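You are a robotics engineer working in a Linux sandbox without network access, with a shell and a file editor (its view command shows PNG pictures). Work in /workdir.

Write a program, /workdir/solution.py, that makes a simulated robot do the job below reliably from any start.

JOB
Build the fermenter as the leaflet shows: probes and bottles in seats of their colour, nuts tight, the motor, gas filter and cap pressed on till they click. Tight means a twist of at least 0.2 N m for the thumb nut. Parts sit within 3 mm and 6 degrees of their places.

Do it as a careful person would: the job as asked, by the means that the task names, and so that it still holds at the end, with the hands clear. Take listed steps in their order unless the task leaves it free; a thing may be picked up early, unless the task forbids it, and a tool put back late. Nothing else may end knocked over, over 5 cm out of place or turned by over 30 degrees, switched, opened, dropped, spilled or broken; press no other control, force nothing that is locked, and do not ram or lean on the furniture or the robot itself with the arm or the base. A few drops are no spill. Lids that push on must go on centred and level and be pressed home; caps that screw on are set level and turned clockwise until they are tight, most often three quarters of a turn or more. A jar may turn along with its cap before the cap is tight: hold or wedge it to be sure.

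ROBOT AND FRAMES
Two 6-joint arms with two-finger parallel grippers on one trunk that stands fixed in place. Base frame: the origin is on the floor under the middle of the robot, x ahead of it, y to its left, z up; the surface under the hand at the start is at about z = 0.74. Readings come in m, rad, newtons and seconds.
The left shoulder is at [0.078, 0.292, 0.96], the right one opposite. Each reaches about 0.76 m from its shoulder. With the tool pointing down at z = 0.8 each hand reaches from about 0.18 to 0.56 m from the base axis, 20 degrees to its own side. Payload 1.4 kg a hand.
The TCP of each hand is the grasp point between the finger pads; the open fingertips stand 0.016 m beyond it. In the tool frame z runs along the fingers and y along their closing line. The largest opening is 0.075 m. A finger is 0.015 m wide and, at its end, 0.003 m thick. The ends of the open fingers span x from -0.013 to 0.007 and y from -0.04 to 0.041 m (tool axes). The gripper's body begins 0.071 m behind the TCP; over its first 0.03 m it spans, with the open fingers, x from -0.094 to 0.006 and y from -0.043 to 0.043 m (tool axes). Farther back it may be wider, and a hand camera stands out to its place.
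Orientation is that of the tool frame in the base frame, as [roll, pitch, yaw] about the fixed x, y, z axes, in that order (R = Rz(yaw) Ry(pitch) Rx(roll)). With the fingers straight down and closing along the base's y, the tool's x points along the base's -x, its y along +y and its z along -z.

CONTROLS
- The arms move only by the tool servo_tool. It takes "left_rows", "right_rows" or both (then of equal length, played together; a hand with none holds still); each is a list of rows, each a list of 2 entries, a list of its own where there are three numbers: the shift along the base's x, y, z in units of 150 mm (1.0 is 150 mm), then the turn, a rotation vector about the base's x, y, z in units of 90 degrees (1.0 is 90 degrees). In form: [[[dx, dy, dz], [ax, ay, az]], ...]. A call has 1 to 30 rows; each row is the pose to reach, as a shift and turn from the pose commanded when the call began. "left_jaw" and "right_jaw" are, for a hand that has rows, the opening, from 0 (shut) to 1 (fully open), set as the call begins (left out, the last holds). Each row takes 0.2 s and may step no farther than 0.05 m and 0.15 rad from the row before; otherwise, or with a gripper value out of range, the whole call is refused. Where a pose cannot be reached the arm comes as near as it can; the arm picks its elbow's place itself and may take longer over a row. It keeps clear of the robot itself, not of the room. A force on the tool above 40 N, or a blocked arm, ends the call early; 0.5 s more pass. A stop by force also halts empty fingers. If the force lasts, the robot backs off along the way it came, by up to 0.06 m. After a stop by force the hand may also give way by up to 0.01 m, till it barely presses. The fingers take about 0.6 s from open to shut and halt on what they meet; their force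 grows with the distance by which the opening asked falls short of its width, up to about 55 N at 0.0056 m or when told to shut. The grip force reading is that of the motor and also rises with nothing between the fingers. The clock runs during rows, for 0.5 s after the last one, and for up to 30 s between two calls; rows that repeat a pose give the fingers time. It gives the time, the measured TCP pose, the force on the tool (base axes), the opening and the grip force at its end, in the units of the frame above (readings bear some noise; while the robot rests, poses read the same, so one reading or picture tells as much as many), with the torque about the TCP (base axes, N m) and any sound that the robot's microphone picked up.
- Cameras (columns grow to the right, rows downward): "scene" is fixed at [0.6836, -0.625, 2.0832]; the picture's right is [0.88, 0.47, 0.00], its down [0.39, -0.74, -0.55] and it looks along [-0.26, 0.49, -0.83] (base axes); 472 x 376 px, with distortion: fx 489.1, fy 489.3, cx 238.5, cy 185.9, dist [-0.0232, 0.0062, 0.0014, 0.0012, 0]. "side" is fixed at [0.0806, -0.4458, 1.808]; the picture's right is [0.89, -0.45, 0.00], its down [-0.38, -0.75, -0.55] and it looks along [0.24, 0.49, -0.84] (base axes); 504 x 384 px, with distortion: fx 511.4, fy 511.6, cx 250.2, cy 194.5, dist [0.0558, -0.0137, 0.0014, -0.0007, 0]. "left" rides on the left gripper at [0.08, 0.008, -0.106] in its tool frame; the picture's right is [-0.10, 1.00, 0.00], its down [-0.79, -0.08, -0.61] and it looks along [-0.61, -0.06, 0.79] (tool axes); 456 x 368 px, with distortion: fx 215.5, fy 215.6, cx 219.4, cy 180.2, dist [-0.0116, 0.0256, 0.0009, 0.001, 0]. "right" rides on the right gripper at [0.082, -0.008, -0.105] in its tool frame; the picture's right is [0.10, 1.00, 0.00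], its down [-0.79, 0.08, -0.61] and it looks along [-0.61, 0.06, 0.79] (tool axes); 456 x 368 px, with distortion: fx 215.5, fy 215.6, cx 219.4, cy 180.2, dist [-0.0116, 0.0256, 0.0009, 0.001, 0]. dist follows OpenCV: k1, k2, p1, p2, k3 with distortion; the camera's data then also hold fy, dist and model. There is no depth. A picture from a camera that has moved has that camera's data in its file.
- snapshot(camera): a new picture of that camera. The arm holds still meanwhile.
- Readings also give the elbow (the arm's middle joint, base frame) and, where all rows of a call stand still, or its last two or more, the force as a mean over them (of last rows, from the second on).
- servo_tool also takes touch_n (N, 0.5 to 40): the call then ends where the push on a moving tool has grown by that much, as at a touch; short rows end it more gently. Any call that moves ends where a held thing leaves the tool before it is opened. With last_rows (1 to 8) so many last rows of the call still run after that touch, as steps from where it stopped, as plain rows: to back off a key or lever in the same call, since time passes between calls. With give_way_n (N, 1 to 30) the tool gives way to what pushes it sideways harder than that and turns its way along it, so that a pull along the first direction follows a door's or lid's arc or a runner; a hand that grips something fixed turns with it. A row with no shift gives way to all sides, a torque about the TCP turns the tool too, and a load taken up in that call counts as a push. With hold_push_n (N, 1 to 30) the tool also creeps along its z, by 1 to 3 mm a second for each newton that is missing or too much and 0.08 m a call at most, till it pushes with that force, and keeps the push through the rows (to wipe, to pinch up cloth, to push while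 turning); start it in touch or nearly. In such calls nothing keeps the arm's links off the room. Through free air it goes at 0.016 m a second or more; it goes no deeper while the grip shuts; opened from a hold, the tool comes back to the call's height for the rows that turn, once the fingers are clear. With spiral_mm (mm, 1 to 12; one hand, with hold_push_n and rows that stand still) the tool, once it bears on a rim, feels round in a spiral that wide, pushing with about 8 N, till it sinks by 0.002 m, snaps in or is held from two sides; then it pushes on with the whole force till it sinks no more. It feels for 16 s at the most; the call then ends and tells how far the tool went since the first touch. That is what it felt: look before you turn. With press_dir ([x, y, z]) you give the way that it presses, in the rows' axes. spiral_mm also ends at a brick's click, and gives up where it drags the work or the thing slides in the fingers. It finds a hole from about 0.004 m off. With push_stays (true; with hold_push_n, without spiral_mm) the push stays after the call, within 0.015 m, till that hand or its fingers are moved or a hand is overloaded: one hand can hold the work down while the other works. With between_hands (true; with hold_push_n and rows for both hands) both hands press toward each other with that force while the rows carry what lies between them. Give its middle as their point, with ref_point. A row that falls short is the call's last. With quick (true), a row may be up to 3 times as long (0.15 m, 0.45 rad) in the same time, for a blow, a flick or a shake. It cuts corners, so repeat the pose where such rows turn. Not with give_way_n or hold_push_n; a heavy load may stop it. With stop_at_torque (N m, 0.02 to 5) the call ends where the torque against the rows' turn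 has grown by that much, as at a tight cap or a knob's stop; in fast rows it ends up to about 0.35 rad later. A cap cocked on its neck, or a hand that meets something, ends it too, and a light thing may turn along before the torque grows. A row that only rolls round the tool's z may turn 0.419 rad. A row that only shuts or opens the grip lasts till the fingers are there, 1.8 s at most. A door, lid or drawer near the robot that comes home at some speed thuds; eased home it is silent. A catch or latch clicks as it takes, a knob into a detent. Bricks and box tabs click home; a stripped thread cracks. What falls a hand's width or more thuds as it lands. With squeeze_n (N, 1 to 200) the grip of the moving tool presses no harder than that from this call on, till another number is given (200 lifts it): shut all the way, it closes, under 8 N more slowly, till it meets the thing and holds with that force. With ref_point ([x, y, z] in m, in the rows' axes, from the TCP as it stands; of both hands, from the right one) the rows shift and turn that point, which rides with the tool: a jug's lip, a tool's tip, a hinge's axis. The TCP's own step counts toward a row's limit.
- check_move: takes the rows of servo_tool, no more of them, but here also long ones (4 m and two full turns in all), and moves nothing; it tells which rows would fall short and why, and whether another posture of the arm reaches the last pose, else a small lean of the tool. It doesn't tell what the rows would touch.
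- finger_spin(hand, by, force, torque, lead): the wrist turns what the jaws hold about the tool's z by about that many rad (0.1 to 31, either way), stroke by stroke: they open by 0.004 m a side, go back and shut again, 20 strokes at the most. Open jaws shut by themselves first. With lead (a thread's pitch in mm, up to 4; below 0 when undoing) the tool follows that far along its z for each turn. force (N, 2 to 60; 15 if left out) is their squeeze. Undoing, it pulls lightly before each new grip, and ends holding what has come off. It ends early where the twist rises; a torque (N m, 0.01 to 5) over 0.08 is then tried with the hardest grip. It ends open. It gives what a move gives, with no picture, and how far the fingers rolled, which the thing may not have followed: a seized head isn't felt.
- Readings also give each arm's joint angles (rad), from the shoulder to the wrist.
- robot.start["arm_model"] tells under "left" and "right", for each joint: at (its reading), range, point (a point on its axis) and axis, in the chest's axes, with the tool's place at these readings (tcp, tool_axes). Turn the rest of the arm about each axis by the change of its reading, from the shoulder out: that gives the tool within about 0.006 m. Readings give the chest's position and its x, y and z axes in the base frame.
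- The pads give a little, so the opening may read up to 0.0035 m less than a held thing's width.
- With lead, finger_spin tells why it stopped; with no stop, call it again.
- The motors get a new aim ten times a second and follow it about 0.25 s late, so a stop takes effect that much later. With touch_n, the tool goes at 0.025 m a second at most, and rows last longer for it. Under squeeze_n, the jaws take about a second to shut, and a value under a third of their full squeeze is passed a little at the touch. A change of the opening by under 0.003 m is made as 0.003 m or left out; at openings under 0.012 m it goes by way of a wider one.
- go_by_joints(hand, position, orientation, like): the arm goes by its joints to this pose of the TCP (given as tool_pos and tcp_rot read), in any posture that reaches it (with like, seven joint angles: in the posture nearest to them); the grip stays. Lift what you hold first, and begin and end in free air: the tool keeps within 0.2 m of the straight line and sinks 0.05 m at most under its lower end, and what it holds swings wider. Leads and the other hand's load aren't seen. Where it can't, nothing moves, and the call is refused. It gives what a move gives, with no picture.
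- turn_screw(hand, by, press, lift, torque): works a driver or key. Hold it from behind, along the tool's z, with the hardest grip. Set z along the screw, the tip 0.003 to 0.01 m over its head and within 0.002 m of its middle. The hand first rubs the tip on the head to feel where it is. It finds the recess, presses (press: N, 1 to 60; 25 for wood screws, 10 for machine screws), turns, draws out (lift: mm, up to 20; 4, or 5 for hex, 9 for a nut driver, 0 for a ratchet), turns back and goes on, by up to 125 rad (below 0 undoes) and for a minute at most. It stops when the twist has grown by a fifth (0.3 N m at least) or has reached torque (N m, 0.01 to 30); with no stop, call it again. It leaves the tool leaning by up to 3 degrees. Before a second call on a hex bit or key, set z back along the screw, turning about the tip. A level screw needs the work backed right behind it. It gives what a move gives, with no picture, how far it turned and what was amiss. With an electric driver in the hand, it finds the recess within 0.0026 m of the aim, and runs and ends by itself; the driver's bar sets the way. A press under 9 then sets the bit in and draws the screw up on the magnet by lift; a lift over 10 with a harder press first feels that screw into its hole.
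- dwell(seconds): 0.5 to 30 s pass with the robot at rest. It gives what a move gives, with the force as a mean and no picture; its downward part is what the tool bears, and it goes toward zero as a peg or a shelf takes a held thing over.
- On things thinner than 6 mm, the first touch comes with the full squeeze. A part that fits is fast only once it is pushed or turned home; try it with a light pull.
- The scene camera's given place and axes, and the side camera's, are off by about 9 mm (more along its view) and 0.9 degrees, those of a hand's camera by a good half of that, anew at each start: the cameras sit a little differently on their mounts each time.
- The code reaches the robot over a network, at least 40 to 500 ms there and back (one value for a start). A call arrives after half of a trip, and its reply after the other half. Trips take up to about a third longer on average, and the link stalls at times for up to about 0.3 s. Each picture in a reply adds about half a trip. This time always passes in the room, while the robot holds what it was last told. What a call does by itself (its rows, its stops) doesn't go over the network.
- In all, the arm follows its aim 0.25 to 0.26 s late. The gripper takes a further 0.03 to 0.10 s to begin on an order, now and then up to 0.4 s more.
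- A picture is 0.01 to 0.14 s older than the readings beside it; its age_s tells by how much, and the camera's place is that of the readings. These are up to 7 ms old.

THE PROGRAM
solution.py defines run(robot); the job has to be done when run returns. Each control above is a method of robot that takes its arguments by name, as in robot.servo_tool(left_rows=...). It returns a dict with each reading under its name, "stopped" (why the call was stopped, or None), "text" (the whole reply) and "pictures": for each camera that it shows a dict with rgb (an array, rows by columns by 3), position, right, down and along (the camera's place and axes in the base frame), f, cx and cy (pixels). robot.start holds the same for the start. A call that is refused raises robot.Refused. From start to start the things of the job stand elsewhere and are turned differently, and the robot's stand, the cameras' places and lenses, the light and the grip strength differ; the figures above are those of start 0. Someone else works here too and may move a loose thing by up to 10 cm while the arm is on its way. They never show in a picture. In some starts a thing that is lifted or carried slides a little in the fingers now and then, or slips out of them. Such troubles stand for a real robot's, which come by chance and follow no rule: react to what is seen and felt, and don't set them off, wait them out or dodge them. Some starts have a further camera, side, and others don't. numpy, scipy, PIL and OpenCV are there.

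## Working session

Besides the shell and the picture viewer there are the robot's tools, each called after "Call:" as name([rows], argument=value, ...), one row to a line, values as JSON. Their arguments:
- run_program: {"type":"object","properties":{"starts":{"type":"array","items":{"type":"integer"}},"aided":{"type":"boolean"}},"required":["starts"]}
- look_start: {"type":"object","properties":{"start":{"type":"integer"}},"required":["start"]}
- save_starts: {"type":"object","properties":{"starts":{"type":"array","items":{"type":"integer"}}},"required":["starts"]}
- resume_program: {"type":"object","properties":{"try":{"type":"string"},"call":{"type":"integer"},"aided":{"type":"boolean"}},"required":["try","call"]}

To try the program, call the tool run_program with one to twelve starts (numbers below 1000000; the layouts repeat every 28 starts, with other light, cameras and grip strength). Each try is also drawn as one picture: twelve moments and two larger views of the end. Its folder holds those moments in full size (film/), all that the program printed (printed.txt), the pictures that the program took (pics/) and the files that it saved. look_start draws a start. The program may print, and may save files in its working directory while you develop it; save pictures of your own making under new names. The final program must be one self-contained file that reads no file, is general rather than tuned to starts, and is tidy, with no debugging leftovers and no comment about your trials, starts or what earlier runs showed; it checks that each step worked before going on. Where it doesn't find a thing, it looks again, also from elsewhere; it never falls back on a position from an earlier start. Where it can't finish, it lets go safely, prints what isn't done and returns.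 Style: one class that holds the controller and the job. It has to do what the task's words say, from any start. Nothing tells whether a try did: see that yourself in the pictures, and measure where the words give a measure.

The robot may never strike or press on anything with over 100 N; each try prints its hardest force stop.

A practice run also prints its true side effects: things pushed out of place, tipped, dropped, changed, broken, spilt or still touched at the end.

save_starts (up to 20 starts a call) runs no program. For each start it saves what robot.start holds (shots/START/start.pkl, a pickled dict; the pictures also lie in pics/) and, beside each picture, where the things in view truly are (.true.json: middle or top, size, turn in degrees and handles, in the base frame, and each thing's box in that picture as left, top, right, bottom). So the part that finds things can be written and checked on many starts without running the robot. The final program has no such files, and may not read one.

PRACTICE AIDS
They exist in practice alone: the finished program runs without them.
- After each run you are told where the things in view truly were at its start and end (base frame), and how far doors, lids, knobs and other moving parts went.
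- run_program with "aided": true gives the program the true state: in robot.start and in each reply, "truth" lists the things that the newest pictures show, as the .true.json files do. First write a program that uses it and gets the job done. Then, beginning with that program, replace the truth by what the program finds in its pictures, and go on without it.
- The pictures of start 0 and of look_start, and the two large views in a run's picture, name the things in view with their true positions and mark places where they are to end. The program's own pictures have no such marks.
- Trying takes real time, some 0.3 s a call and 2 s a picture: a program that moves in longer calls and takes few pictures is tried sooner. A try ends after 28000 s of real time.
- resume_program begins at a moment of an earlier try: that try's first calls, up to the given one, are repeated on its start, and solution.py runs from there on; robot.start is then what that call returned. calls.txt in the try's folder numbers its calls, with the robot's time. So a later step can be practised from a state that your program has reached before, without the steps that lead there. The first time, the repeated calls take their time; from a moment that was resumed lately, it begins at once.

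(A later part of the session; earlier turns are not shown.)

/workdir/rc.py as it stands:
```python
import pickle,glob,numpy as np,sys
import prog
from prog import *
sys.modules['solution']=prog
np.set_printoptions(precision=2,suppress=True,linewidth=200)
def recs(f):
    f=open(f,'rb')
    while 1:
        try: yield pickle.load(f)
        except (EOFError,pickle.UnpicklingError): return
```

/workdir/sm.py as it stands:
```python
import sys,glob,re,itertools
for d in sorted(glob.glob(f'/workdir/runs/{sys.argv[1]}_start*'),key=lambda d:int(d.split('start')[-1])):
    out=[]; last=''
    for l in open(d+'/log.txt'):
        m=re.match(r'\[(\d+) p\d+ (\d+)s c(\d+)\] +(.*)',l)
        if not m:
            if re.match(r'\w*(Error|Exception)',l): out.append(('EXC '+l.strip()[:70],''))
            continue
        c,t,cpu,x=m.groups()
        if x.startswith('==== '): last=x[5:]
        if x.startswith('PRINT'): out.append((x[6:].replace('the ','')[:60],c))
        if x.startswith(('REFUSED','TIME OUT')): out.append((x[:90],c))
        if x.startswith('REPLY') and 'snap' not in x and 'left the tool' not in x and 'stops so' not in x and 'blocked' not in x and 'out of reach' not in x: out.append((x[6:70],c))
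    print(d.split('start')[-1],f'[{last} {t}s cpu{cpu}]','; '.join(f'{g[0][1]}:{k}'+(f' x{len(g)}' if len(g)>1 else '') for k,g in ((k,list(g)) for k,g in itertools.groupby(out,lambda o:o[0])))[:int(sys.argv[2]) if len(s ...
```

```bash
cd /workdir && sed -n 330,630p src/i_job.py
```

```text
            height, stage = height - stage if height - stage > lift + 5 * MM else lift, 28 * MM
            goal = self.tool_over(berth, arm.held, height)
            self.slide(arm, goal, 8 * MM, free=False)
            if length(apply(frame_of(arm.tool) - goal, PINCH)) > 9 * MM:
                return False
        return True

    def seat(self, arm, berth):
        """Takes the held part all the way down. Returns whether it got there, and clicked if it should."""
        thing, part = arm.held, arm.held.part
        drop, loose, clicks = (part.drop, part.loose, part.clicks) if berth.home else (0, False, False)
        if not self.lower(arm, berth, drop or 5 * MM * loose):
            return False
        if loose:
            self.check_hold(arm)
            self.steer(arm, lambda tool: (tool @ thing.local - frame_of(berth))[:2, 3], 0.7 * MM)
            if drop:
                return True
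            self.slide(arm, raised(frame_of(arm.tool), -self.place_in(berth, thing)[2]), 2 * MM, free=False)
        self.press(arm, FIRM_PUSH if clicks else LIGHT_PUSH if berth.gates else 1.5)
        return self.clicked if clicks else self.place_in(berth, thing)[2] < berth.allowance

    def press(self, arm, force):
        """Pushes the held part straight down, harder each time, up to a force or a click. The soft arm has to
        be aimed so far beyond the part that the robot may take it for blocked, which does no harm."""
        for push in np.linspace(0, force, int(force / 9) + 2)[1:]:
            if not self.clicked:
                ways = np.linalg.solve(joint_rates(arm.chain, arm.joints, PINCH).T, (0, 0, -1, 0, 0, 0))
                aim = self.aims_for(arm, arm.joints, np.clip(ways, -1, 1), push)
                with contextlib.suppress(RuntimeError):
                    self.play(arm, [*np.linspace(arm.aim, aim, 4)[1:], aim])
        self.play(arm, [arm.joints])

    def let_go(self, arm, berth):
        thing, part = arm.held, arm.held.part
        fall = self.place_in(berth, thing)[2] if berth.home and part.drop else 0
        local = inverse(frame_of(berth.parent)) @ raised(frame_of(thing), -fall)
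        if not berth.gates:
            local = pose((*local[:2, 3], berth.local[2, 3]), berth.local[:3, :3]) @ hinge(UP, berth.spin)
        self.set_jaws(arm, arm.opening + part.release)
        arm.held, thing.placed = None, berth.home
        thing.play = doubt(3, (30, 30, 30 * part.keyed), pose(UP * part.pinch))
        self.attach(thing, berth.parent, local, thing.play / 4)
        if berth.parent.part:
            self.covariance[berth.parent.slot, berth.parent.slot] += doubt((0.5, 0.5, 0.1), 1)
        self.slide(arm, lifted(frame_of(arm.tool), self.height_over(thing, frame_of(arm.tool)) + 35 * MM), free=False)
        self.look(arm)
        thing.doubted = not berth.home and not (thing.seen and is_upright(local))
        if thing.missed and not berth.home:
            self.lose(thing)

    def stow(self, arm):
        """Puts what a hand holds away, in the rack or else on the table."""
        thing, part, reliefs = arm.held, arm.held.part, self.reliefs()
        attitudes = [*part.lies, np.eye(4)] if part.hangs else [np.eye(4), *part.lies]
        choices = [self.rack_berths(thing)] if part.hangs and not thing.missed else []
        for berths in choices + [self.table_berths(thing, reliefs, attitude) for attitude in attitudes]:
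            takings = self.takings_from_rest(thing, reliefs)
            move = cheapest(self.best_move(thing, takings, berth, reliefs) for berth in berths)
            with contextlib.suppress(RuntimeError):
                if move and self.is_gripped(arm, thing):
                    return self.put(arm, move.berth)
            require(arm.held, f"the hand met something over the {thing.name}")
        raise RuntimeError(f"there is no place for the {thing.name}")

    # ------------------------------------------------------------ the nuts

    def fish(self, nut):
        """Draws a nut that no hand can get at into the open, with the tip of a probe in its bore."""
        fishing = self.plan_fishing(nut)
        require(fishing, "no hand can get at it")
        probe, arm, bore, end = fishing.probe, fishing.move.arm, fishing.move.berth, fishing.end
        self.take(probe, fishing.move)
        self.bring(arm, bore)
        self.check_hold(arm)
        self.thread(arm, bore, lambda: True)
        self.dip(arm, probe.local[:3, 3], self.place_in(bore, probe)[2])
        end.spin = SPINS[(self.spin_costs(arm, end) + 8 * abs(wrap(SPINS - bore.spin))).argmin()]
        self.slide(arm, self.tool_over(end, probe, 0), 6 * MM, free=False)
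        drawn = pose((*self.place_in(bore, probe)[:2], 0)) @ frame_of(nut)
        self.attach(nut, self.base, inverse(frame_of(self.base)) @ drawn, doubt((3, 3, 0.3), 1))
        self.slide(arm, raised(frame_of(arm.tool), bore.rise), free=False)
        self.check_hold(arm)
        self.stow(arm)
        self.lose(nut)

    def plan_stroke(self, nut):
        """The arm, the hold and a long clockwise run of spins by which a nut can be turned."""
        holds, drawbacks = grips(nut.part, True)
        reliefs, strokes, counts = self.reliefs(nut), [], np.arange(1, 13)
        for arm in self.arms:
            for hold, drawback, costs in zip(holds, drawbacks,
                                             self.berthing_costs(arm, nut, self.home_berth(nut), holds, reliefs)):
                for first, spin in enumerate(SPINS):
                    cost = np.maximum.accumulate(np.roll(costs, -first))[counts] + drawback / 2 + 60 / counts
                    sweep = SPINS[counts[cost.argmin()]]
                    strokes.append(Record(cost=cost.min() + arm.parked, arm=arm, hold=hold, middle=spin + sweep / 2,
                                          sweep=sweep))
        require(cheapest(strokes), "no arm can turn it")
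        return cheapest(strokes)

    def turn(self, arm, tools, opening=None, **options):
        """Sets the fingers, if an opening is given, then sweeps quickly through some tool poses."""
        path = self.joints_for(arm, tools)
        aims = self.aims_for(arm, path, np.clip(np.gradient(path, axis=0) / 0.0008, -1, 1))
        pause = [self.aims_for(arm, arm.joints)] * (0 if opening is None else 2)
        self.play(arm, [*pause, *aims, aims[-1], aims[-1]], opening, quick=True, **options)

    def screw(self, nut, turns, pace, squeeze):
        """Turns a nut clockwise stroke by stroke, feeling its twist after each angle of pace. Returns whether it
        became tight: the twist, of which the wrist's friction makes up to 0.1 N m, is high or stays fairly high."""
        stroke, berth = self.plan_stroke(nut), self.home_berth(nut)
        arm, opening = stroke.arm, nut.part.width + 12 * MM
        strokes = int(np.ceil(2 * np.pi * turns / stroke.sweep))
        first, last = stroke.middle + np.pi * turns / strokes * np.array([1, -1])

        def tools(start, end):
            spins = np.linspace(start, end, int(abs(end - start) / 0.36) + 2)
            return raised(frame_of(berth), self.place_in(berth, nut)[2]) @ hinge(UP, spins) @ stroke.hold

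        self.travel(arm, raised(tools(first, last)[0], 30 * MM), opening)
        self.look(arm)
        self.slide(arm, tools(first, last)[0], 7 * MM)
        spin, twists, tight = first, [0], False
        while strokes and not tight:
            if spin == last:
                self.turn(arm, tools(last, first), opening, squeeze_n=200)
                spin = first
            end = spin - pace if spin - last > 1.4 * pace else last
            self.turn(arm, tools(spin, end), 0 if spin == first else None, squeeze_n=squeeze)
            nut.local = raised(nut.local, THREAD_PITCH * (end - spin) / (2 * np.pi))
            twists.append(arm.moment[2])
            tight = twists[-1] > TIGHT_TWIST or sum(twist > SLIPPING_TWIST for twist in twists[-8:]) > 5
            spin, strokes = end, strokes - (end == last)
            pace = 0.18 if twists[-1] > 0.16 and pace < 1 else pace
        self.set_jaws(arm, opening)
        self.slide(arm, raised(frame_of(arm.tool), 30 * MM), free=False)
        self.covariance[nut.slot, nut.slot] += doubt((0.3, 0.3, 2), 5)
        self.look(arm)
        return tight

    def run_down(self, nut):
        """Runs a nut down till it nearly meets the head, which one tight nut alone would tip."""
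        for _ in range(4):
            gap = self.place_in(self.home_berth(nut), nut)[2] + THREAD_LENGTH
            if gap < 2 * MM:
                return
            self.screw(nut, min(gap, THREAD_LENGTH) / THREAD_PITCH - 0.35, np.inf, 15)
        raise RuntimeError("it does not run down its thread")

    def tighten(self, nuts):
        """Tightens the nuts in turn, and once more since each eases the others."""
        for pace, nut in itertools.product((0.45, 0.18), nuts):
            require(self.screw(nut, 3, pace, SQUEEZE), "it does not get tight")

    # ------------------------------------------------------------ the job

    def lose(self, thing):
        self.attach(thing, self.base, inverse(frame_of(self.base)) @ frame_of(thing), 0)
        thing.known = False

    def recover(self, thing, afresh):
        """Gets the hands clear after a mishap and sees whether a thing is still held, still in its place, or lost.
        One that is held oddly, or is to be taken afresh, is put down."""
        for arm in self.arms:
            if arm.held and not self.is_gripped(arm, arm.held):
                self.lose(arm.held)
                arm.held = None
            if not arm.parked and not arm.held:
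                self.withdraw(arm, thing)
            if not arm.parked:
                self.look(arm)
                if thing.known and not thing.seen and not thing.placed and not arm.held:
                    self.lose(thing)
            if arm.held and (afresh or arm.held is not thing or thing.missed):
                self.stow(arm)

    def withdraw(self, arm, thing=None):
        """Opens a hand a little and lifts it off a thing."""
        self.set_jaws(arm, min(arm.opening + 5 * MM, FULL_OPENING))
        rungs = self.ladder(arm, frame_of(arm.tool), arm.opening, self.reliefs(thing))[0]
        self.glide(arm, rungs[:3], 20 * MM, free=False)

    def persist(self, thing, action):
        """Does something to a thing. Whenever it goes wrong, starts over from what the cameras show, a little
        differently each time."""
        for attempt in range(ATTEMPTS):
            self.whim = max(attempt - 1, 0) / 2
            try:
                if attempt:
                    self.recover(thing, attempt % 2 == 0)
                return action(thing)
            except self.troubles as trouble:
                print(f"{thing.name}: {trouble}")
        raise RuntimeError(f"gave up on the {thing.name}")

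    def carry(self, thing, move):
        if not move.arm.held:
            self.take(thing, move)
        self.put(move.arm, move.berth)

    def set_aside(self, thing):
        if thing.doubted or not thing.known:
            self.search(thing)
        move = self.plan_ahead(thing)
        if move:
            self.carry(thing, move)
        for arm in self.arms:
            if arm.held:
                self.stow(arm)

    def sits_home(self, thing):
        home = self.home_berth(thing)
        place = inverse(frame_of(home)) @ frame_of(thing)
        miss = apply(place - np.eye(4), thing.shape.centre) / (4.5 * MM, 4.5 * MM, max(home.allowance, 4.5 * MM))
        return length(miss) < 1 and place[2, 2] > np.cos(5 * DEG)

    def check_seat(self, thing):
        """Sees whether a part that was felt to go home still sits there now that the fingers are off it."""
        view = None
        for _ in range(3):
            if not thing.seen:
                view = self.inspect(thing, view)
        thing.placed = self.sits_home(thing) and not thing.missed
        if thing.missed:
            self.lose(thing)

    def bring_home(self, thing):
        for _ in range(6):
            if thing.doubted or not thing.known:
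                self.search(thing)
                thing.placed = self.sits_home(thing) and not thing.part.clicks
            if thing.placed:
                return
            move = self.plan(thing)
            if np.isfinite(move.cost):
                self.carry(thing, move)
            else:
                require(thing.name == "nut" and abs(frame_of(thing)[2, 2]) > 0.9, "no arm can bring it to its place")
                self.fish(thing)
            if thing.placed and not thing.part.clicks and not thing.part.drop:
                self.check_seat(thing)
        require(thing.placed, "it does not sit in its place")

    def fit(self, thing):
        self.bring_home(thing)
        if thing.name == "nut":
            self.run_down(thing)
            nuts = [other for other in self.parts if other.name == "nut"]
            if thing is nuts[-1]:
                self.tighten(nuts)
        thing.done = True

    def prepare(self):
        for arm in self.arms:
            tool = frame_of(arm.tool)
            if tool[2, 3] < 0.98:
                self.slide(arm, raised(tool, 0.99 - tool[2, 3]), 25 * MM)
        for arm in self.arms:
            self.calibrate(arm)
        self.locate(self.rack)
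        self.locate(self.leaflet)
        self.survey(self.things, frame_of(self.base)[:3, 3], (0.33, 0.62), 6, 20)

    def assemble(self):
        for thing in self.parts:
            if thing.name in ("vessel", "head") and not thing.done:
                for other in self.parts[self.parts.index(thing) + 1:]:
                    if other.known and other.parent is self.base:
                        self.persist(other, self.set_aside)
            self.persist(thing, self.fit)

    def retire(self):
        """Puts down whatever is still held and takes both hands clear."""
        for arm in sorted(self.arms, key=lambda arm: not arm.held):
            for _ in range(3):
                with contextlib.suppress(*self.troubles):
                    if arm.held and self.is_gripped(arm, arm.held):
                        self.stow(arm)
            with contextlib.suppress(*self.troubles):
                if arm.held:
                    self.lose(arm.held)
                    arm.held = None
                if not arm.parked:
                    self.withdraw(arm)
                    self.park(arm)

    def build(self):
        try:
            self.prepare()
            self.assemble()
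        except self.troubles as trouble:
            print(f"Stopped: {trouble}")
        self.retire()
        undone = [thing.name for thing in self.parts if not thing.done]
        print("Not done: " + ", ".join(undone) if undone else "The fermenter is built.")


def run(robot):
    Builder(robot).build()
```

```bash
cd /workdir && python sm.py 028 150 2>&1 | head -70; cat cg.py; python cg.py 026 028 | tail -30
```

```text
112 [ALL DONE 1574s cpu102] 809:The fermenter is built.
113 [ALL DONE 1550s cpu121] 797:The fermenter is built.
118 [ALL DONE 1550s cpu109] 630:cap: it can't be put there as it is held x2; 821:The fermenter is built.
123 [ALL DONE 1584s cpu113] 826:The fermenter is built.
124 [ALL DONE 1699s cpu144] 412:stirrer: stopped in row 6 (left hand): held thing left tool;; 846:The fermenter is built.
125 [ALL DONE 1681s cpu146] 412:stirrer: stopped in row 7 (right hand): held thing left tool; 865:The fermenter is built.
127 [ALL DONE 2104s cpu145] 188:ring: it would not go in x2; 1007:The fermenter is built.
129 [ALL DONE 1861s cpu155] 952:The fermenter is built.
134 [ALL DONE 1484s cpu116] 788:The fermenter is built.
135 [ALL DONE 1906s cpu148] 67:cage: it does not show in fingers as it should; 717:cap: it can't be put there as it is held; 878:The fermenter is built.
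136 [ALL DONE 1992s cpu276] 277:nut: stopped in row 5 (right hand): held thing left tool; co; 292:nut: no arm can bring it to its place x4; 606:yellow probe: it can't be put ther
137 [ALL DONE 1795s cpu165] 61:cage: it is not where it was; 83:cage: stopped in row 5 (left hand): held thing left tool; co; 720:filter: it can't be put there as it is held; 853
"""cage offsets: cg.py runs"""
from rc import *
import re
np.set_printoptions(precision=1)
for d in sorted(sum((glob.glob(f"runs/{r}_*") for r in sys.argv[1:]),[])):
    txt=open(d+'/log.txt').read(); m=re.findall(r'\[\d+ p(\d+) .*LET GO cage',txt)
    if not m: continue
    L={l['n']:l for l in recs(d+'/looks.pkl')}; n=int(m[-1]); b=max(k for k in L if k<n)
    def tr(l):
        T={t['name']:t for t in l['truth'] or []}
        if 'baffle cage' in T and 'culture vessel' in T: return (np.array(T['baffle cage']['centre'])-T['culture vessel']['centre'])*1e3,T['baffle cage']['tilt']
    if not tr(L[n]) or not tr(L[b]): continue
    V=L[b]['things'][4][1]; u=unit((L[b]['tool'][:3,3]-V[:3,3])*(1,1,0)); R=np.array([u,np.cross(UP,u),UP])
    A=np.array([tr(L[k])[0] for k in L if k>=n and tr(L[k])])
    est=lambda l,h:(R@(apply(l['things'][5][1],UP*h)-apply(l['things'][4][1],UP*.1)))[:2]*1e3
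    print(d[5:].replace('_start','/'),f"tilt {np.arccos(-L[b]['tool'][2,2])/DEG:.0f} op {L[b]['opening']*1e3:.1f} before",R@tr(L[b])[0],tr(L[b])[1],'est',est(L[b],0),est(L[b],.087),'after',(R@A[0])[:2],'est',est(L[n],.087),'mean',(R@A[3:].mean(0))[:2] if len(A)>3 else '',f'{length(A[3:].mean(0)[:2]):.1f}' if len(A)>3 else '')
026/101 tilt 39 op 6.1 before [-0.8 -0.6 20. ] 1 est [-1.  -1.5] [-1.1 -0.7] after [-1.2  1.6] est [-0.  -1.1] mean [-1.8  2.4] 3.0
026/104 tilt 10 op 5.5 before [ 1.2 -0.7 22. ] 2 est [3.4 1.3] [0.8 0.3] after [-1.  -0.2] est [-0.9  0.3] mean [-1.  -0.3] 1.0
026/107 tilt 11 op 4.6 before [-0.8 -1.2 22. ] 1 est [1.2 1.6] [-0.8  1.2] after [-0.6 -2.2] est [ 0.1 -0.6] mean [ 0.4 -2.7] 2.7
026/108 tilt 34 op 4.6 before [-0.9  3.  19. ] 1 est [-1.7  3.3] [-1.8  2.7] after [1.6 1.2] est [-0.8  0.4] mean [0.5 1.4] 1.5
026/109 tilt 10 op 4.5 before [ 1.8 -0.8 21. ] 2 est [ 1.8 -2.4] [ 1.4 -1.5] after [-0.1  2.2] est [-0.5  1.2] mean [-0.5  1.4] 1.5
026/110 tilt 35 op 4.1 before [-0.2 -1.4 21. ] 1 est [-1.2 -0.8] [-1.  -0.1] after [ 2.  -1.1] est [ 1.2 -0.7] mean [ 2.1 -0.7] 2.2
026/84 tilt 29 op 4.8 before [ 0.9  1.1 20. ] 1 est [0.7 1.9] [0.6 1.3] after [0.9 1.1] est [2.8 2. ] mean [1.2 0.2] 1.2
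026/89 tilt 5 op 6.2 before [ 0.  0. 22.] 0 est [0.6 0.1] [0.3 0.6] after [0. 0.] est [0.2 0.5] mean [ 0.2 -0.9] 0.9
026/92 tilt 10 op 6.3 before [ 1.3 -0.5 21. ] 1 est [0.9 0.9] [0.5 0.8] after [0. 0.] est [1.1 1.6] mean [0. 0.] 0.0
026/94 tilt 19 op 4.3 before [ 0.  0. 21.] 1 est [-0.5  0.8] [-0.3  0.2] after [ 2.  -2.3] est [ 1.9 -1.2] mean [ 2.  -2.3] 3.0
026/98 tilt 16 op 4.5 before [ 0.9  1.8 22. ] 1 est [0.8 1.1] [0.2 1.3] after [ 1.8 -0.9] est [ 1.6 -2. ] mean [ 2.2 -2.2] 3.1
028/112 tilt 30 op 6.7 before [ 1.2 -1.6 22. ] 1 est [ 1.6 -0.7] [ 0.9 -0.7] after [0. 0.] est [ 0.6 -2.1] mean [0.5 0.5] 0.7
028/113 tilt 6 op 7.2 before [ 1.2  0.8 23. ] 0 est [1.4 0.8] [1.7 0.2] after [-1.6 -2.8] est [ 0.4 -0.3] mean [-1.5 -2.8] 3.2
028/118 tilt 10 op 6.4 before [ 0.4 -0.9 22. ] 1 est [ 0.5 -0.6] [ 0.6 -0.2] after [2.3 2.2] est [1.8 3. ] mean [2.6 1.5] 3.0
028/123 tilt 15 op 4.6 before [-1.8 -3.1 21. ] 1 est [-1.5 -1. ] [-1.7 -1.1] after [ 0.9 -1.8] est [ 0.4 -1.3] mean [ 0.1 -1.9] 1.9
028/124 tilt 21 op 5.5 before [ 0.1 -2.2 21. ] 3 est [4.6 0.9] [0.4 0.3] after [-1.8 -1. ] est [-1.5  0.3] mean [-1.8 -1. ] 2.0
028/125 tilt 30 op 5.5 before [-1.2 -0.8 20. ] 1 est [-1.2 -3.3] [-1.2 -2.2] after [-0.6  2.1] est [-0.   1.1] mean [-0.4  1.6] 1.7
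028/127 tilt 10 op 7.0 before [ 1.3 -0.5 22. ] 1 est [0.9 0.7] [0.8 0.4] after [1.8 0.9] est [1.8 1.5] mean [2.5 1.7] 3.0
028/129 tilt 44 op 6.2 before [-1. -2. 21.] 1 est [-1.3 -2.4] [-1.4 -1.5] after [0.8 0.6] est [-0.5  0.6] mean [1.8 0.5] 1.9
028/134 tilt 24 op 6.0 before [ 2.2 -0.1 22. ] 1 est [1.5 1.3] [0.7 1. ] after [ 0.8 -1.8] est [-0.3 -0.7] mean [ 1.  -0.1] 1.0
028/135 tilt 10 op 4.6 before [ 0.  0. 22.] 0 est [-1.   0.3] [-0.8  0.5] after [ 2.2 -0. ] est [2.2 0.7] mean [ 2.1 -0.1] 2.1
028/136 tilt 34 op 4.6 before [ 0.1  1.4 22. ] 1 est [-1.   0.5] [-1.6 -0.1] after [0.8 0.6] est [-0.3 -0.6] mean [1.4 0. ] 1.4
028/137 tilt 19 op 6.2 before [-2.2 -0.  20. ] 1 est [-2.3 -0.5] [-1.9 -0.3] after [-0.9  0.4] est [-0.1 -0.6] mean [-0.6 -1. ] 1.1
```

```bash
cd /workdir && cat src/f_state.py src/g_motion.py
```

```text
def require(condition, complaint):
    if not condition:
        raise RuntimeError(complaint)


def cheapest(choices):
    """The choice of least cost, or None if none will do."""
    return min((choice for choice in choices if choice.cost < np.inf), key=lambda choice: choice.cost, default=None)


class Builder:
    """The controller and the job."""

    def __init__(self, robot):
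        self.robot, self.troubles = robot, (RuntimeError, ValueError, robot.Refused)
        self.random = np.random.default_rng(0)
        self.nodes, self.covariance, self.views = [], np.zeros((0, 0)), []
        self.clicked, self.whim, self.snags = False, 0, []
        self.arms = [self.add_arm(name, robot.start) for name in HANDS]
        self.read(robot.start)
        for arm in self.arms:
            arm.mount = inverse(forward(arm.chain, arm.joints)) @ camera_pose(robot.start["pictures"][arm.name])
            arm.camera.local = arm.mount
        self.things = [self.add_thing(name) for name in ("robot", "base", "rack", "leaflet")]
        self.trunk, self.base, self.rack, self.leaflet = self.things
        self.trunk.known = True
        self.attach(self.trunk, None, pose(UP * TABLE_Z), doubt((1, 1, 1), (1, 1, 2)))
        self.parts = [self.add_thing(part.name, part) for part in LEAFLET]
        self.things += self.parts

    # ------------------------------------------------------------ what is where (the Kalman filter)

    def add_node(self, parent, spread, **fields):
        node = Record(slot=slice(len(self.covariance), len(self.covariance) + 6), basis=np.eye(6), **fields)
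        self.nodes.append(node)
        self.covariance = np.pad(self.covariance, (0, 6))
        self.attach(node, parent, np.eye(4), spread)
        return node

    def add_thing(self, name, part=None):
        return self.add_node(None, 0, name=name, part=part, shape=SHAPES[name], known=False, seen=False, missed=False,
                             doubted=False, placed=False, done=False, score=0, hunch=None, decoys=[], width=None,
                             play=None, top=None, top_frame=0)

    def add_arm(self, name, start):
        """An arm is a chain of nodes, one for each kind of error, from its stand to its camera."""
        chain = make_chain(start["arm_model"][name], start["chest position"])
        stand = self.add_node(None, doubt((8, 4, 3), (5, 14, 5), pose(chain.points[0])))
        links = self.add_node(stand, doubt(12, 45))
        flange = self.add_node(links, doubt(1.5, 6))
        tool = self.add_node(flange, WOBBLE)
        camera = self.add_node(tool, doubt((4, 4, 7), 6))
        elbow, knuckle, motor = chain.points[2:5]
        sleeves = sleeve(elbow, knuckle, 38 * MM), sleeve(motor, motor + unit(motor - chain.wrist) * 58 * MM, 31 * MM)
        return Record(name=name, chain=chain, stand=stand, links=links, flange=flange, tool=tool, camera=camera,
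                      joints=chain.at, aim=chain.at, offsets=np.zeros(6), slack=np.zeros(6), held=None,
                      sleeves=sleeves, drag=np.ones((2, 6)), breakaway=None, calls_in_step=None, parked=False)

    def attach(self, node, parent, local, spread):
        """Sets a node anew, forgetting what was known of it."""
        node.parent, node.local = parent, local
        self.covariance[node.slot] = self.covariance[:, node.slot] = 0
        self.covariance[node.slot, node.slot] = spread

    def unsettle(self):
        """After a hard push, the base may stand a little differently among the things around it."""
        for thing in self.things:
            if thing is self.base or thing.parent is self.base and not thing.placed:
                self.covariance[thing.slot, thing.slot] += doubt((4, 4, 0), (0, 0, 15))

    def rates(self, node):
        """How the errors of all nodes move one of them."""
        rates = np.zeros((6, len(self.covariance)))
        while node:
            rates[:, node.slot] = adjoint(frame_of(node)) @ node.basis
            node = node.parent
        return rates

    def bending(self, arm, joints):
        """How far the joints truly stand from their readings."""
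        return arm.offsets + arm.slack + SAG_PER_LEVER * joint_rates(arm.chain, joints, HAND_MIDDLE)[..., 2]

    def pose_links(self, arm):
        joints = arm.joints + self.bending(arm, arm.joints)
        arm.links.local = forward(arm.chain, joints)
        rates = joint_rates(arm.chain, joints, (0, 0, 0)).reshape(6, 2, 3)
        arm.links.basis = (rates @ arm.links.local[:3, :3]).reshape(6, 6).T

    def tools_at(self, arm, joints):
        bent = joints + self.bending(arm, joints)
        return arm.stand.local @ forward(arm.chain, bent) @ arm.flange.local @ arm.tool.local

    def joints_for(self, arm, tools):
        bent = backward(arm.chain, inverse(arm.stand.local) @ tools @ inverse(arm.flange.local @ arm.tool.local))
        return bent - self.bending(arm, bent - self.bending(arm, bent))

    def read(self, reply):
        """Takes in a reply's readings. What was learnt of an arm's wobble fades as it moves."""
        self.clicked |= any(sound in str(reply.get("heard")) for sound in ("snap", "click"))
        for arm in self.arms:
            reading = {key.removeprefix(arm.name + "_"): value for key, value in reply.items()}
            tool = pose(reading["tool_pos"], Rotation.from_euler("xyz", reading["tcp_rot"]).as_matrix())
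            joints = np.array(reading["joint angles"])[JOINTS]
            joints += np.clip(backward(arm.chain, tool) - joints, -0.006, 0.006)
            moved, arm.joints = joints - arm.joints, joints
            arm.slack = np.clip(arm.slack - moved, -BACKLASH, BACKLASH)
            arm.opening, arm.force, arm.moment = reading["opening"], reading["ft_force"], reading["moment"]
            keep, wobble = np.exp(-length(moved) / 0.8), arm.tool
            wobble.local = pose(keep * wobble.local[:3, 3], keep * rotation_vector(wobble.local))
            self.covariance[wobble.slot] *= keep
            self.covariance[:, wobble.slot] *= keep
            self.covariance[wobble.slot, wobble.slot] += (1 - keep ** 2) * WOBBLE
            self.pose_links(arm)

    def scene(self, view, without=None):
        things = [(thing.shape, frame_of(thing)) for thing in self.things if thing.known and thing is not without]
        veils = [(veil, frame_of(thing)) for veil, thing in ((TRUNK_VEIL, self.trunk), (FLOOR_VEIL, self.base))
                 if thing.known and thing is not without]
        return things + veils + [(shape, view.camera @ view.tool) for shape in view.hand]

    def spread_in_view(self, arm, node, frame):
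        """How the errors of all nodes move a node against a camera, and the covariance of that."""
        rates = adjoint(inverse(frame)) @ (self.rates(node) - self.rates(arm.camera))
        return rates, rates @ self.covariance @ rates.T

    def correct(self, rates, spread, fit):
        gain = self.covariance @ rates.T @ inverse(np.eye(6) + fit.information @ spread)
        change = gain @ fit.pull
        self.covariance -= gain @ fit.information @ (rates @ self.covariance)
        self.covariance = (self.covariance + self.covariance.T) / 2
        for node in self.nodes:
            node.local = node.local @ pose(*change[node.slot].reshape(2, 3))
        for arm in self.arms:
            arm.offsets = arm.offsets + change[arm.links.slot]
            self.pose_links(arm)

    def observe(self, arm, view, thing):
        """Fits a thing to the newest view, and corrects everything by it if it shows as it should."""
        frame, others = frame_of(thing), self.scene(view, thing)
        rates, spread = self.spread_in_view(arm, thing, frame)
        distance = length(apply(frame, thing.shape.centre) - view.camera[:3, 3])
        spread += doubt(distance, distance / thing.shape.reach, pose(thing.shape.centre)) * 0.4
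        fit = fit_shape(view, thing.shape, frame, spread, others)
        if thing.play is not None and fit.evidence > 8 and (thing is arm.held or fit.support < 0.6):
            shifted = fit_shape(view, thing.shape, frame, spread + thing.play, others)
            oddness = shifted.move @ np.linalg.solve(spread + thing.play, shifted.move)
            hurdle = 0.1 + 1 / fit.evidence if thing is arm.held else 0.02 + min(0.007 * oddness, 0.1)
            if shifted.support > max(fit.support + hurdle + 1 / fit.evidence, 0.44):
                fit, spread = shifted, spread + thing.play
                self.covariance[thing.slot, thing.slot] += thing.play
        thing.seen = fit.support > 0.36 and fit.support > min(0.34 + 0.02 * fit.shift, 0.54)
        thing.missed = not thing.seen and fit.evidence > 14
        if thing.seen:
            self.correct(rates, spread, fit)
            view.camera = frame_of(arm.camera)
        return fit

    def still_picture(self, arm):
        """A picture from a hand's camera, taken anew if the arm has moved since the last readings."""
        for _ in range(3):
            picture = self.robot.snapshot(camera=arm.name)["pictures"][arm.name]
            if length((camera_pose(picture) - forward(arm.chain, arm.joints) @ arm.mount)[:3, 3]) < 1.4 * MM:
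                break
            self.read(self.robot.dwell(seconds=0.5))
        return picture

    def look(self, arm):
        """Takes a picture and corrects everything by the known things in it."""
        view = make_view(self.still_picture(arm))
        view.camera, view.tool, view.arm = frame_of(arm.camera), inverse(arm.camera.local), arm
        view.hand = finger_shape(arm.opening), palm_shape(arm.opening)
        for thing in [self.base, self.rack, *self.parts]:
            thing.seen = thing.missed = False
            if thing.known and remoteness(view, thing.shape, frame_of(thing)) < 0.35:
                self.observe(arm, view, thing)
        view.spread = self.spread_in_view(arm, None, np.eye(4))[1]
        return view

    # ------------------------------------------------------------ moving an arm

    def play(self, arm, aims, opening=None, **options):
        """Sends joint aims as rows of tool poses."""
        if arm.calls_in_step is None:
            self.fall_in_step(arm)
        aims = np.clip(aims, arm.chain.low, arm.chain.high)
        aims = even_rows(arm.chain, [arm.aim, *aims], (140 if options.get("quick") else 47) * MM)
        if opening is not None:
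            options[arm.name + "_jaw"] = float(np.clip(opening / FULL_OPENING, 0, 1))
        arm.parked = False
        for batch in np.array_split(aims, (len(aims) + 29) // 30):
            start, tools = forward(arm.chain, arm.aim), forward(arm.chain, batch)
            shifts, turns = tools[:, :3, 3] - start[:3, 3], rotation_vector(tools @ inverse(start))
            options[arm.name + "_rows"] = np.stack([shifts / 0.15, turns / (90 * DEG)], 1).tolist()
            reply = self.robot.servo_tool(**options)
            self.read(reply)
            arm.aim, arm.calls_in_step = batch[-1], arm.calls_in_step + 1
            if reply["stopped"] or any("out of reach" in key for key in reply):
                arm.calls_in_step = None
                if "force" in str(reply["stopped"]):
                    self.unsettle()
                require(not reply["stopped"], reply["stopped"])
                break

    def fall_in_step(self, arm):
        """Rows count from the commanded pose, which is never read, so now and then it is set to a known one."""
        arm.aim, arm.calls_in_step = np.clip(self.aims_for(arm, arm.joints), arm.chain.low, arm.chain.high), 0
        tool = forward(arm.chain, arm.aim)
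        angles = Rotation.from_matrix(tool[:3, :3]).as_euler("xyz")
        try:
            self.read(self.robot.go_by_joints(hand=arm.name, position=tool[:3, 3].tolist(),
                                              orientation=angles.tolist(), like=np.insert(arm.aim, 2, 0).tolist()))
        except self.robot.Refused:
            arm.calls_in_step = CALLS_IN_STEP

    def aims_for(self, arm, joints, ways=0.0, push=0.0):
        """Where the soft joints are aimed so as to bear what is held, push down, and slide some ways."""
        weight, middle = 0.0, PINCH
        if arm.held:
            weight, middle = arm.held.part.weight, apply(arm.held.local, UP * arm.held.shape.centre[2])
        strain = (weight - push) * joint_rates(arm.chain, joints, middle)[..., 2] / STIFFNESS
        levers = joint_rates(arm.chain, joints, HAND_MIDDLE)[..., 2]
        lag = (FRICTION_LAG + LAG_PER_LEVER * abs(levers)) * (1 + weight / 25) * np.where(ways > 0, *arm.drag)
        return joints + strain + DROOP_PER_LEVER * levers + ways * lag

    def glide(self, arm, path, stride, opening=None, free=True):
        """Follows a path of joint angles with each aim ahead by its joint's friction, which free moves measure."""
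        rows = even_rows(arm.chain, [arm.joints, *path], stride)
        steps = np.diff([arm.joints, *rows], axis=0)
        aims, rest = self.aims_for(arm, rows, np.clip(steps / 0.0008, -1, 1)), self.aims_for(arm, rows[-1])
        self.play(arm, [*aims, aims[-1], aims[-1], rest], opening)
        if free and len(rows) > 2:
            steady = np.array([(steps[-3:] > 0.004).all(0), (steps[-3:] < -0.004).all(0)])
            short = np.clip((rows[-1] - arm.joints) / (aims[-1] - rest + 1e-9), -0.4, 0.4)
            arm.drag = np.clip(arm.drag + (0.1 if arm.held else 0.3) * short * steady, 0.3, 2)

    def slide(self, arm, goal, stride=10 * MM, opening=None, free=True):
        """Moves the tool straight to a pose."""
        start = frame_of(arm.tool)
        move = inverse(start) @ goal
        shares = np.linspace(0, 1, int(length(move[:3, 3]) / stride) + 2)[1:]
        tools = np.array([start @ pose(share * move[:3, 3], share * rotation_vector(move)) for share in shares])
        self.glide(arm, self.joints_for(arm, tools), 1.2 * stride, opening, free)

    def steer(self, arm, miss, tolerance, joints=WRIST[:2]):
        """Nudges wrist joints, which yield smoothly to short pulses, till a function of the tool pose is near zero."""
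        for count in range(8):
            misses = np.array([miss(tool) for tool in self.tools_at(arm, arm.joints + 1e-3 * np.eye(7, 6))])
            if length(misses[6]) < tolerance * (1 + count / 8):
                break
            wanted, before = np.zeros(6), arm.joints
            wanted[joints] = np.clip(np.linalg.solve((misses[joints] - misses[6]).T, -1e-3 * misses[6]), -0.04, 0.04)
            ways = np.sign(wanted) * (abs(wanted) > min(2 * tolerance, 0.9 * abs(wanted).max()))
            pulse = ways * (abs(wanted) / 0.7 + np.where(ways > 0, *arm.breakaway))
            self.play(arm, self.aims_for(arm, before) + np.outer((1, 1, 0.3), pulse))
            short = np.clip(1.1 * (wanted - arm.joints + before) * ways, -0.005, 0.005)
            arm.breakaway = np.clip(arm.breakaway + short * [ways > 0, ways < 0], 0.001, 0.03)

    def set_jaws(self, arm, opening, squeeze=200):
        """Moves the fingers while the arm rests without strain."""
        self.play(arm, [arm.joints] * (8 if opening == 0 else 4), opening, squeeze_n=squeeze)

    def reliefs(self, without=None, fitted=()):
        """Height maps of what stands on the table, as it is now or once some more parts are fitted."""
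        things = [thing for thing in self.things if (thing.known or thing in fitted) and thing is not without
                  and all(thing is not arm.held for arm in self.arms)]
        for thing in things:
            frame = self.final_frame(thing) if thing in fitted else frame_of(thing)
            if abs((frame - thing.top_frame) * (0.1, 0.1, 0.1, 1)).max() > 0.5 * MM:
                thing.top, thing.top_frame = top_view(thing.shape, frame), frame
        return reliefs_of(thing.top for thing in things)

    def hazard(self, arm, joints, opening, reliefs, passing=False):
        """The cost of how near the arm comes to things, at each of some joint angles."""
        points, shares = hand_points(opening, arm.mount)
        tools, moves = self.tools_at(arm, joints), link_moves(arm.chain, joints)
        cost = crowding(reliefs, scatter(tools, points), 1.0 if passing else shares)
        links = [scatter(arm.stand.local @ move, link) for move, link in zip(moves[ELBOW:], arm.sleeves)]
        cost += crowding(reliefs, np.hstack(links))
        near = np.flatnonzero(tools[:, 0, 3] < 0.33)
        as_read = scatter(moves[-1][near] @ arm.chain.tool, points)
        room = (abs(as_read - TRUNK_MIDDLE) - TRUNK_GUARD).max(2).min(1)
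        cost[near] += np.where(room < 0, CROWDING_COST[-1], np.interp(room, (0, 15 * MM), (6, 0)))
        if not passing:
            cost += np.minimum(crowding(reliefs, scatter(tools, SIGHT_LINE)) / 10, 2.5)
        elif arm.held:
            cost += crowding(reliefs, scatter(tools @ arm.held.local, arm.held.shape.skin))
        return cost

    def awkwardness(self, arm, tools, opening, reliefs, passing=False):
        """The cost of tool poses, for the joints and for what stands near; infinite where one won't do."""
        joints = self.joints_for(arm, tools)
        room = joint_room(arm.chain, joints)
        cost = np.where(room > 0.04, 5 * np.clip(1 - room / 0.25, 0, 1) ** 2, np.inf)
        cost += 4 * (joints[:, 4] - np.pi / 2) ** 2
        for snag in self.snags:
            cost += 20 * (abs((tools - snag) * (1, 1, 1, 10)).max((1, 2)) < 0.15)
        for batch in np.array_split(np.flatnonzero(room > 0.04), len(tools) // 300 + 1):
            if len(batch):
                cost[batch] += self.hazard(arm, joints[batch], opening, reliefs, passing)
        return np.where(cost < CROWDING_COST[-1], cost, np.inf)

    def travel(self, arm, goal, opening=None):
        """Takes the tool up, across and down to a pose, with the other arm out of the way."""
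        for other in self.arms:
            if other is not arm:
                self.park(other)
        self.cross(arm, goal, opening)
        if length((frame_of(arm.tool) - goal)[:3, 3]) > 30 * MM:
            self.cross(arm, goal, opening)
        require(length((frame_of(arm.tool) - goal)[:3, 3]) < 40 * MM, "the arm fell short")

    def park(self, arm):
        if not arm.parked:
            side = np.sign(arm.chain.points[0, 1])
            self.cross(arm, pose((0.22, 0.56 * side, 1.04)) @ pointing(side, 0.3))
            arm.parked = True

    def ladder(self, arm, tool, opening, reliefs):
        """Joint angles that lift the tool in steps, with the hazard up to each. The steps go aside from what
        stands close, and lean the tool outward where reach runs short."""
        rungs, hazards = [self.joints_for(arm, tool)], [0]
        while tool[2, 3] < 1.2:
            foot = apply(tool @ arm.held.local, (0, 0, 0)) if arm.held else tool[:3, 3]
            across = unit(np.cross(UP, foot - arm.chain.points[0]))
            tools = RUNGS[:, None] @ hinge(across, -np.arange(0, 20, 2) * DEG, foot) @ tool
            within = joint_room(arm.chain, self.joints_for(arm, tools)) > 0.04
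            ways = np.flatnonzero(within.any(1))
            if not len(ways):
                break
            tools = tools[ways, within.argmax(1)[ways]]
            joints = self.joints_for(arm, tools)
            costs = self.hazard(arm, joints, opening, reliefs, True) + np.where(ways, 0.5, 0.02)
            tool = tools[costs.argmin()]
            rungs.append(joints[costs.argmin()])
            hazards.append(hazards[-1] + costs.min())
        return np.array(rungs), hazards

    def check_reach(self, arm, goal, tolerance):
        nearest = self.tools_at(arm, np.clip(self.joints_for(arm, goal), arm.chain.low, arm.chain.high))
        require(length((nearest - goal)[:3, 3]) < tolerance, "it is out of reach")

    def cross(self, arm, goal, opening=None):
        if arm.calls_in_step is None or arm.calls_in_step >= CALLS_IN_STEP:
            self.fall_in_step(arm)
        self.check_reach(arm, goal, 25 * MM)
        arm.breakaway = np.full((2, 6), 0.009 + 0.001 * (arm.held.part.weight if arm.held else 0))
        start, reliefs, width = frame_of(arm.tool), self.reliefs(), opening or arm.opening
        (up, climb), (down, descent) = self.ladder(arm, start, width, reliefs), self.ladder(arm, goal, width, reliefs)
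        routes = {}
        for height in np.arange(min(start[2, 3], goal[2, 3]), 1.25, RUNG):
            i, j = (int(np.clip(round((height - tool[2, 3]) / RUNG), 0, len(rungs) - 1))
                    for tool, rungs in ((start, up), (goal, down)))
            hazard = self.hazard(arm, even_rows(arm.chain, [up[i], down[j]], 12 * MM), width, reliefs, True)
            routes[i, j] = climb[i] + 5 * hazard.sum() + descent[j]
            if not hazard.any():
                break
        i, j = min(routes, key=routes.get)
        self.glide(arm, [*up[1:i + 1], *down[j::-1]], 35 * MM, opening)
```

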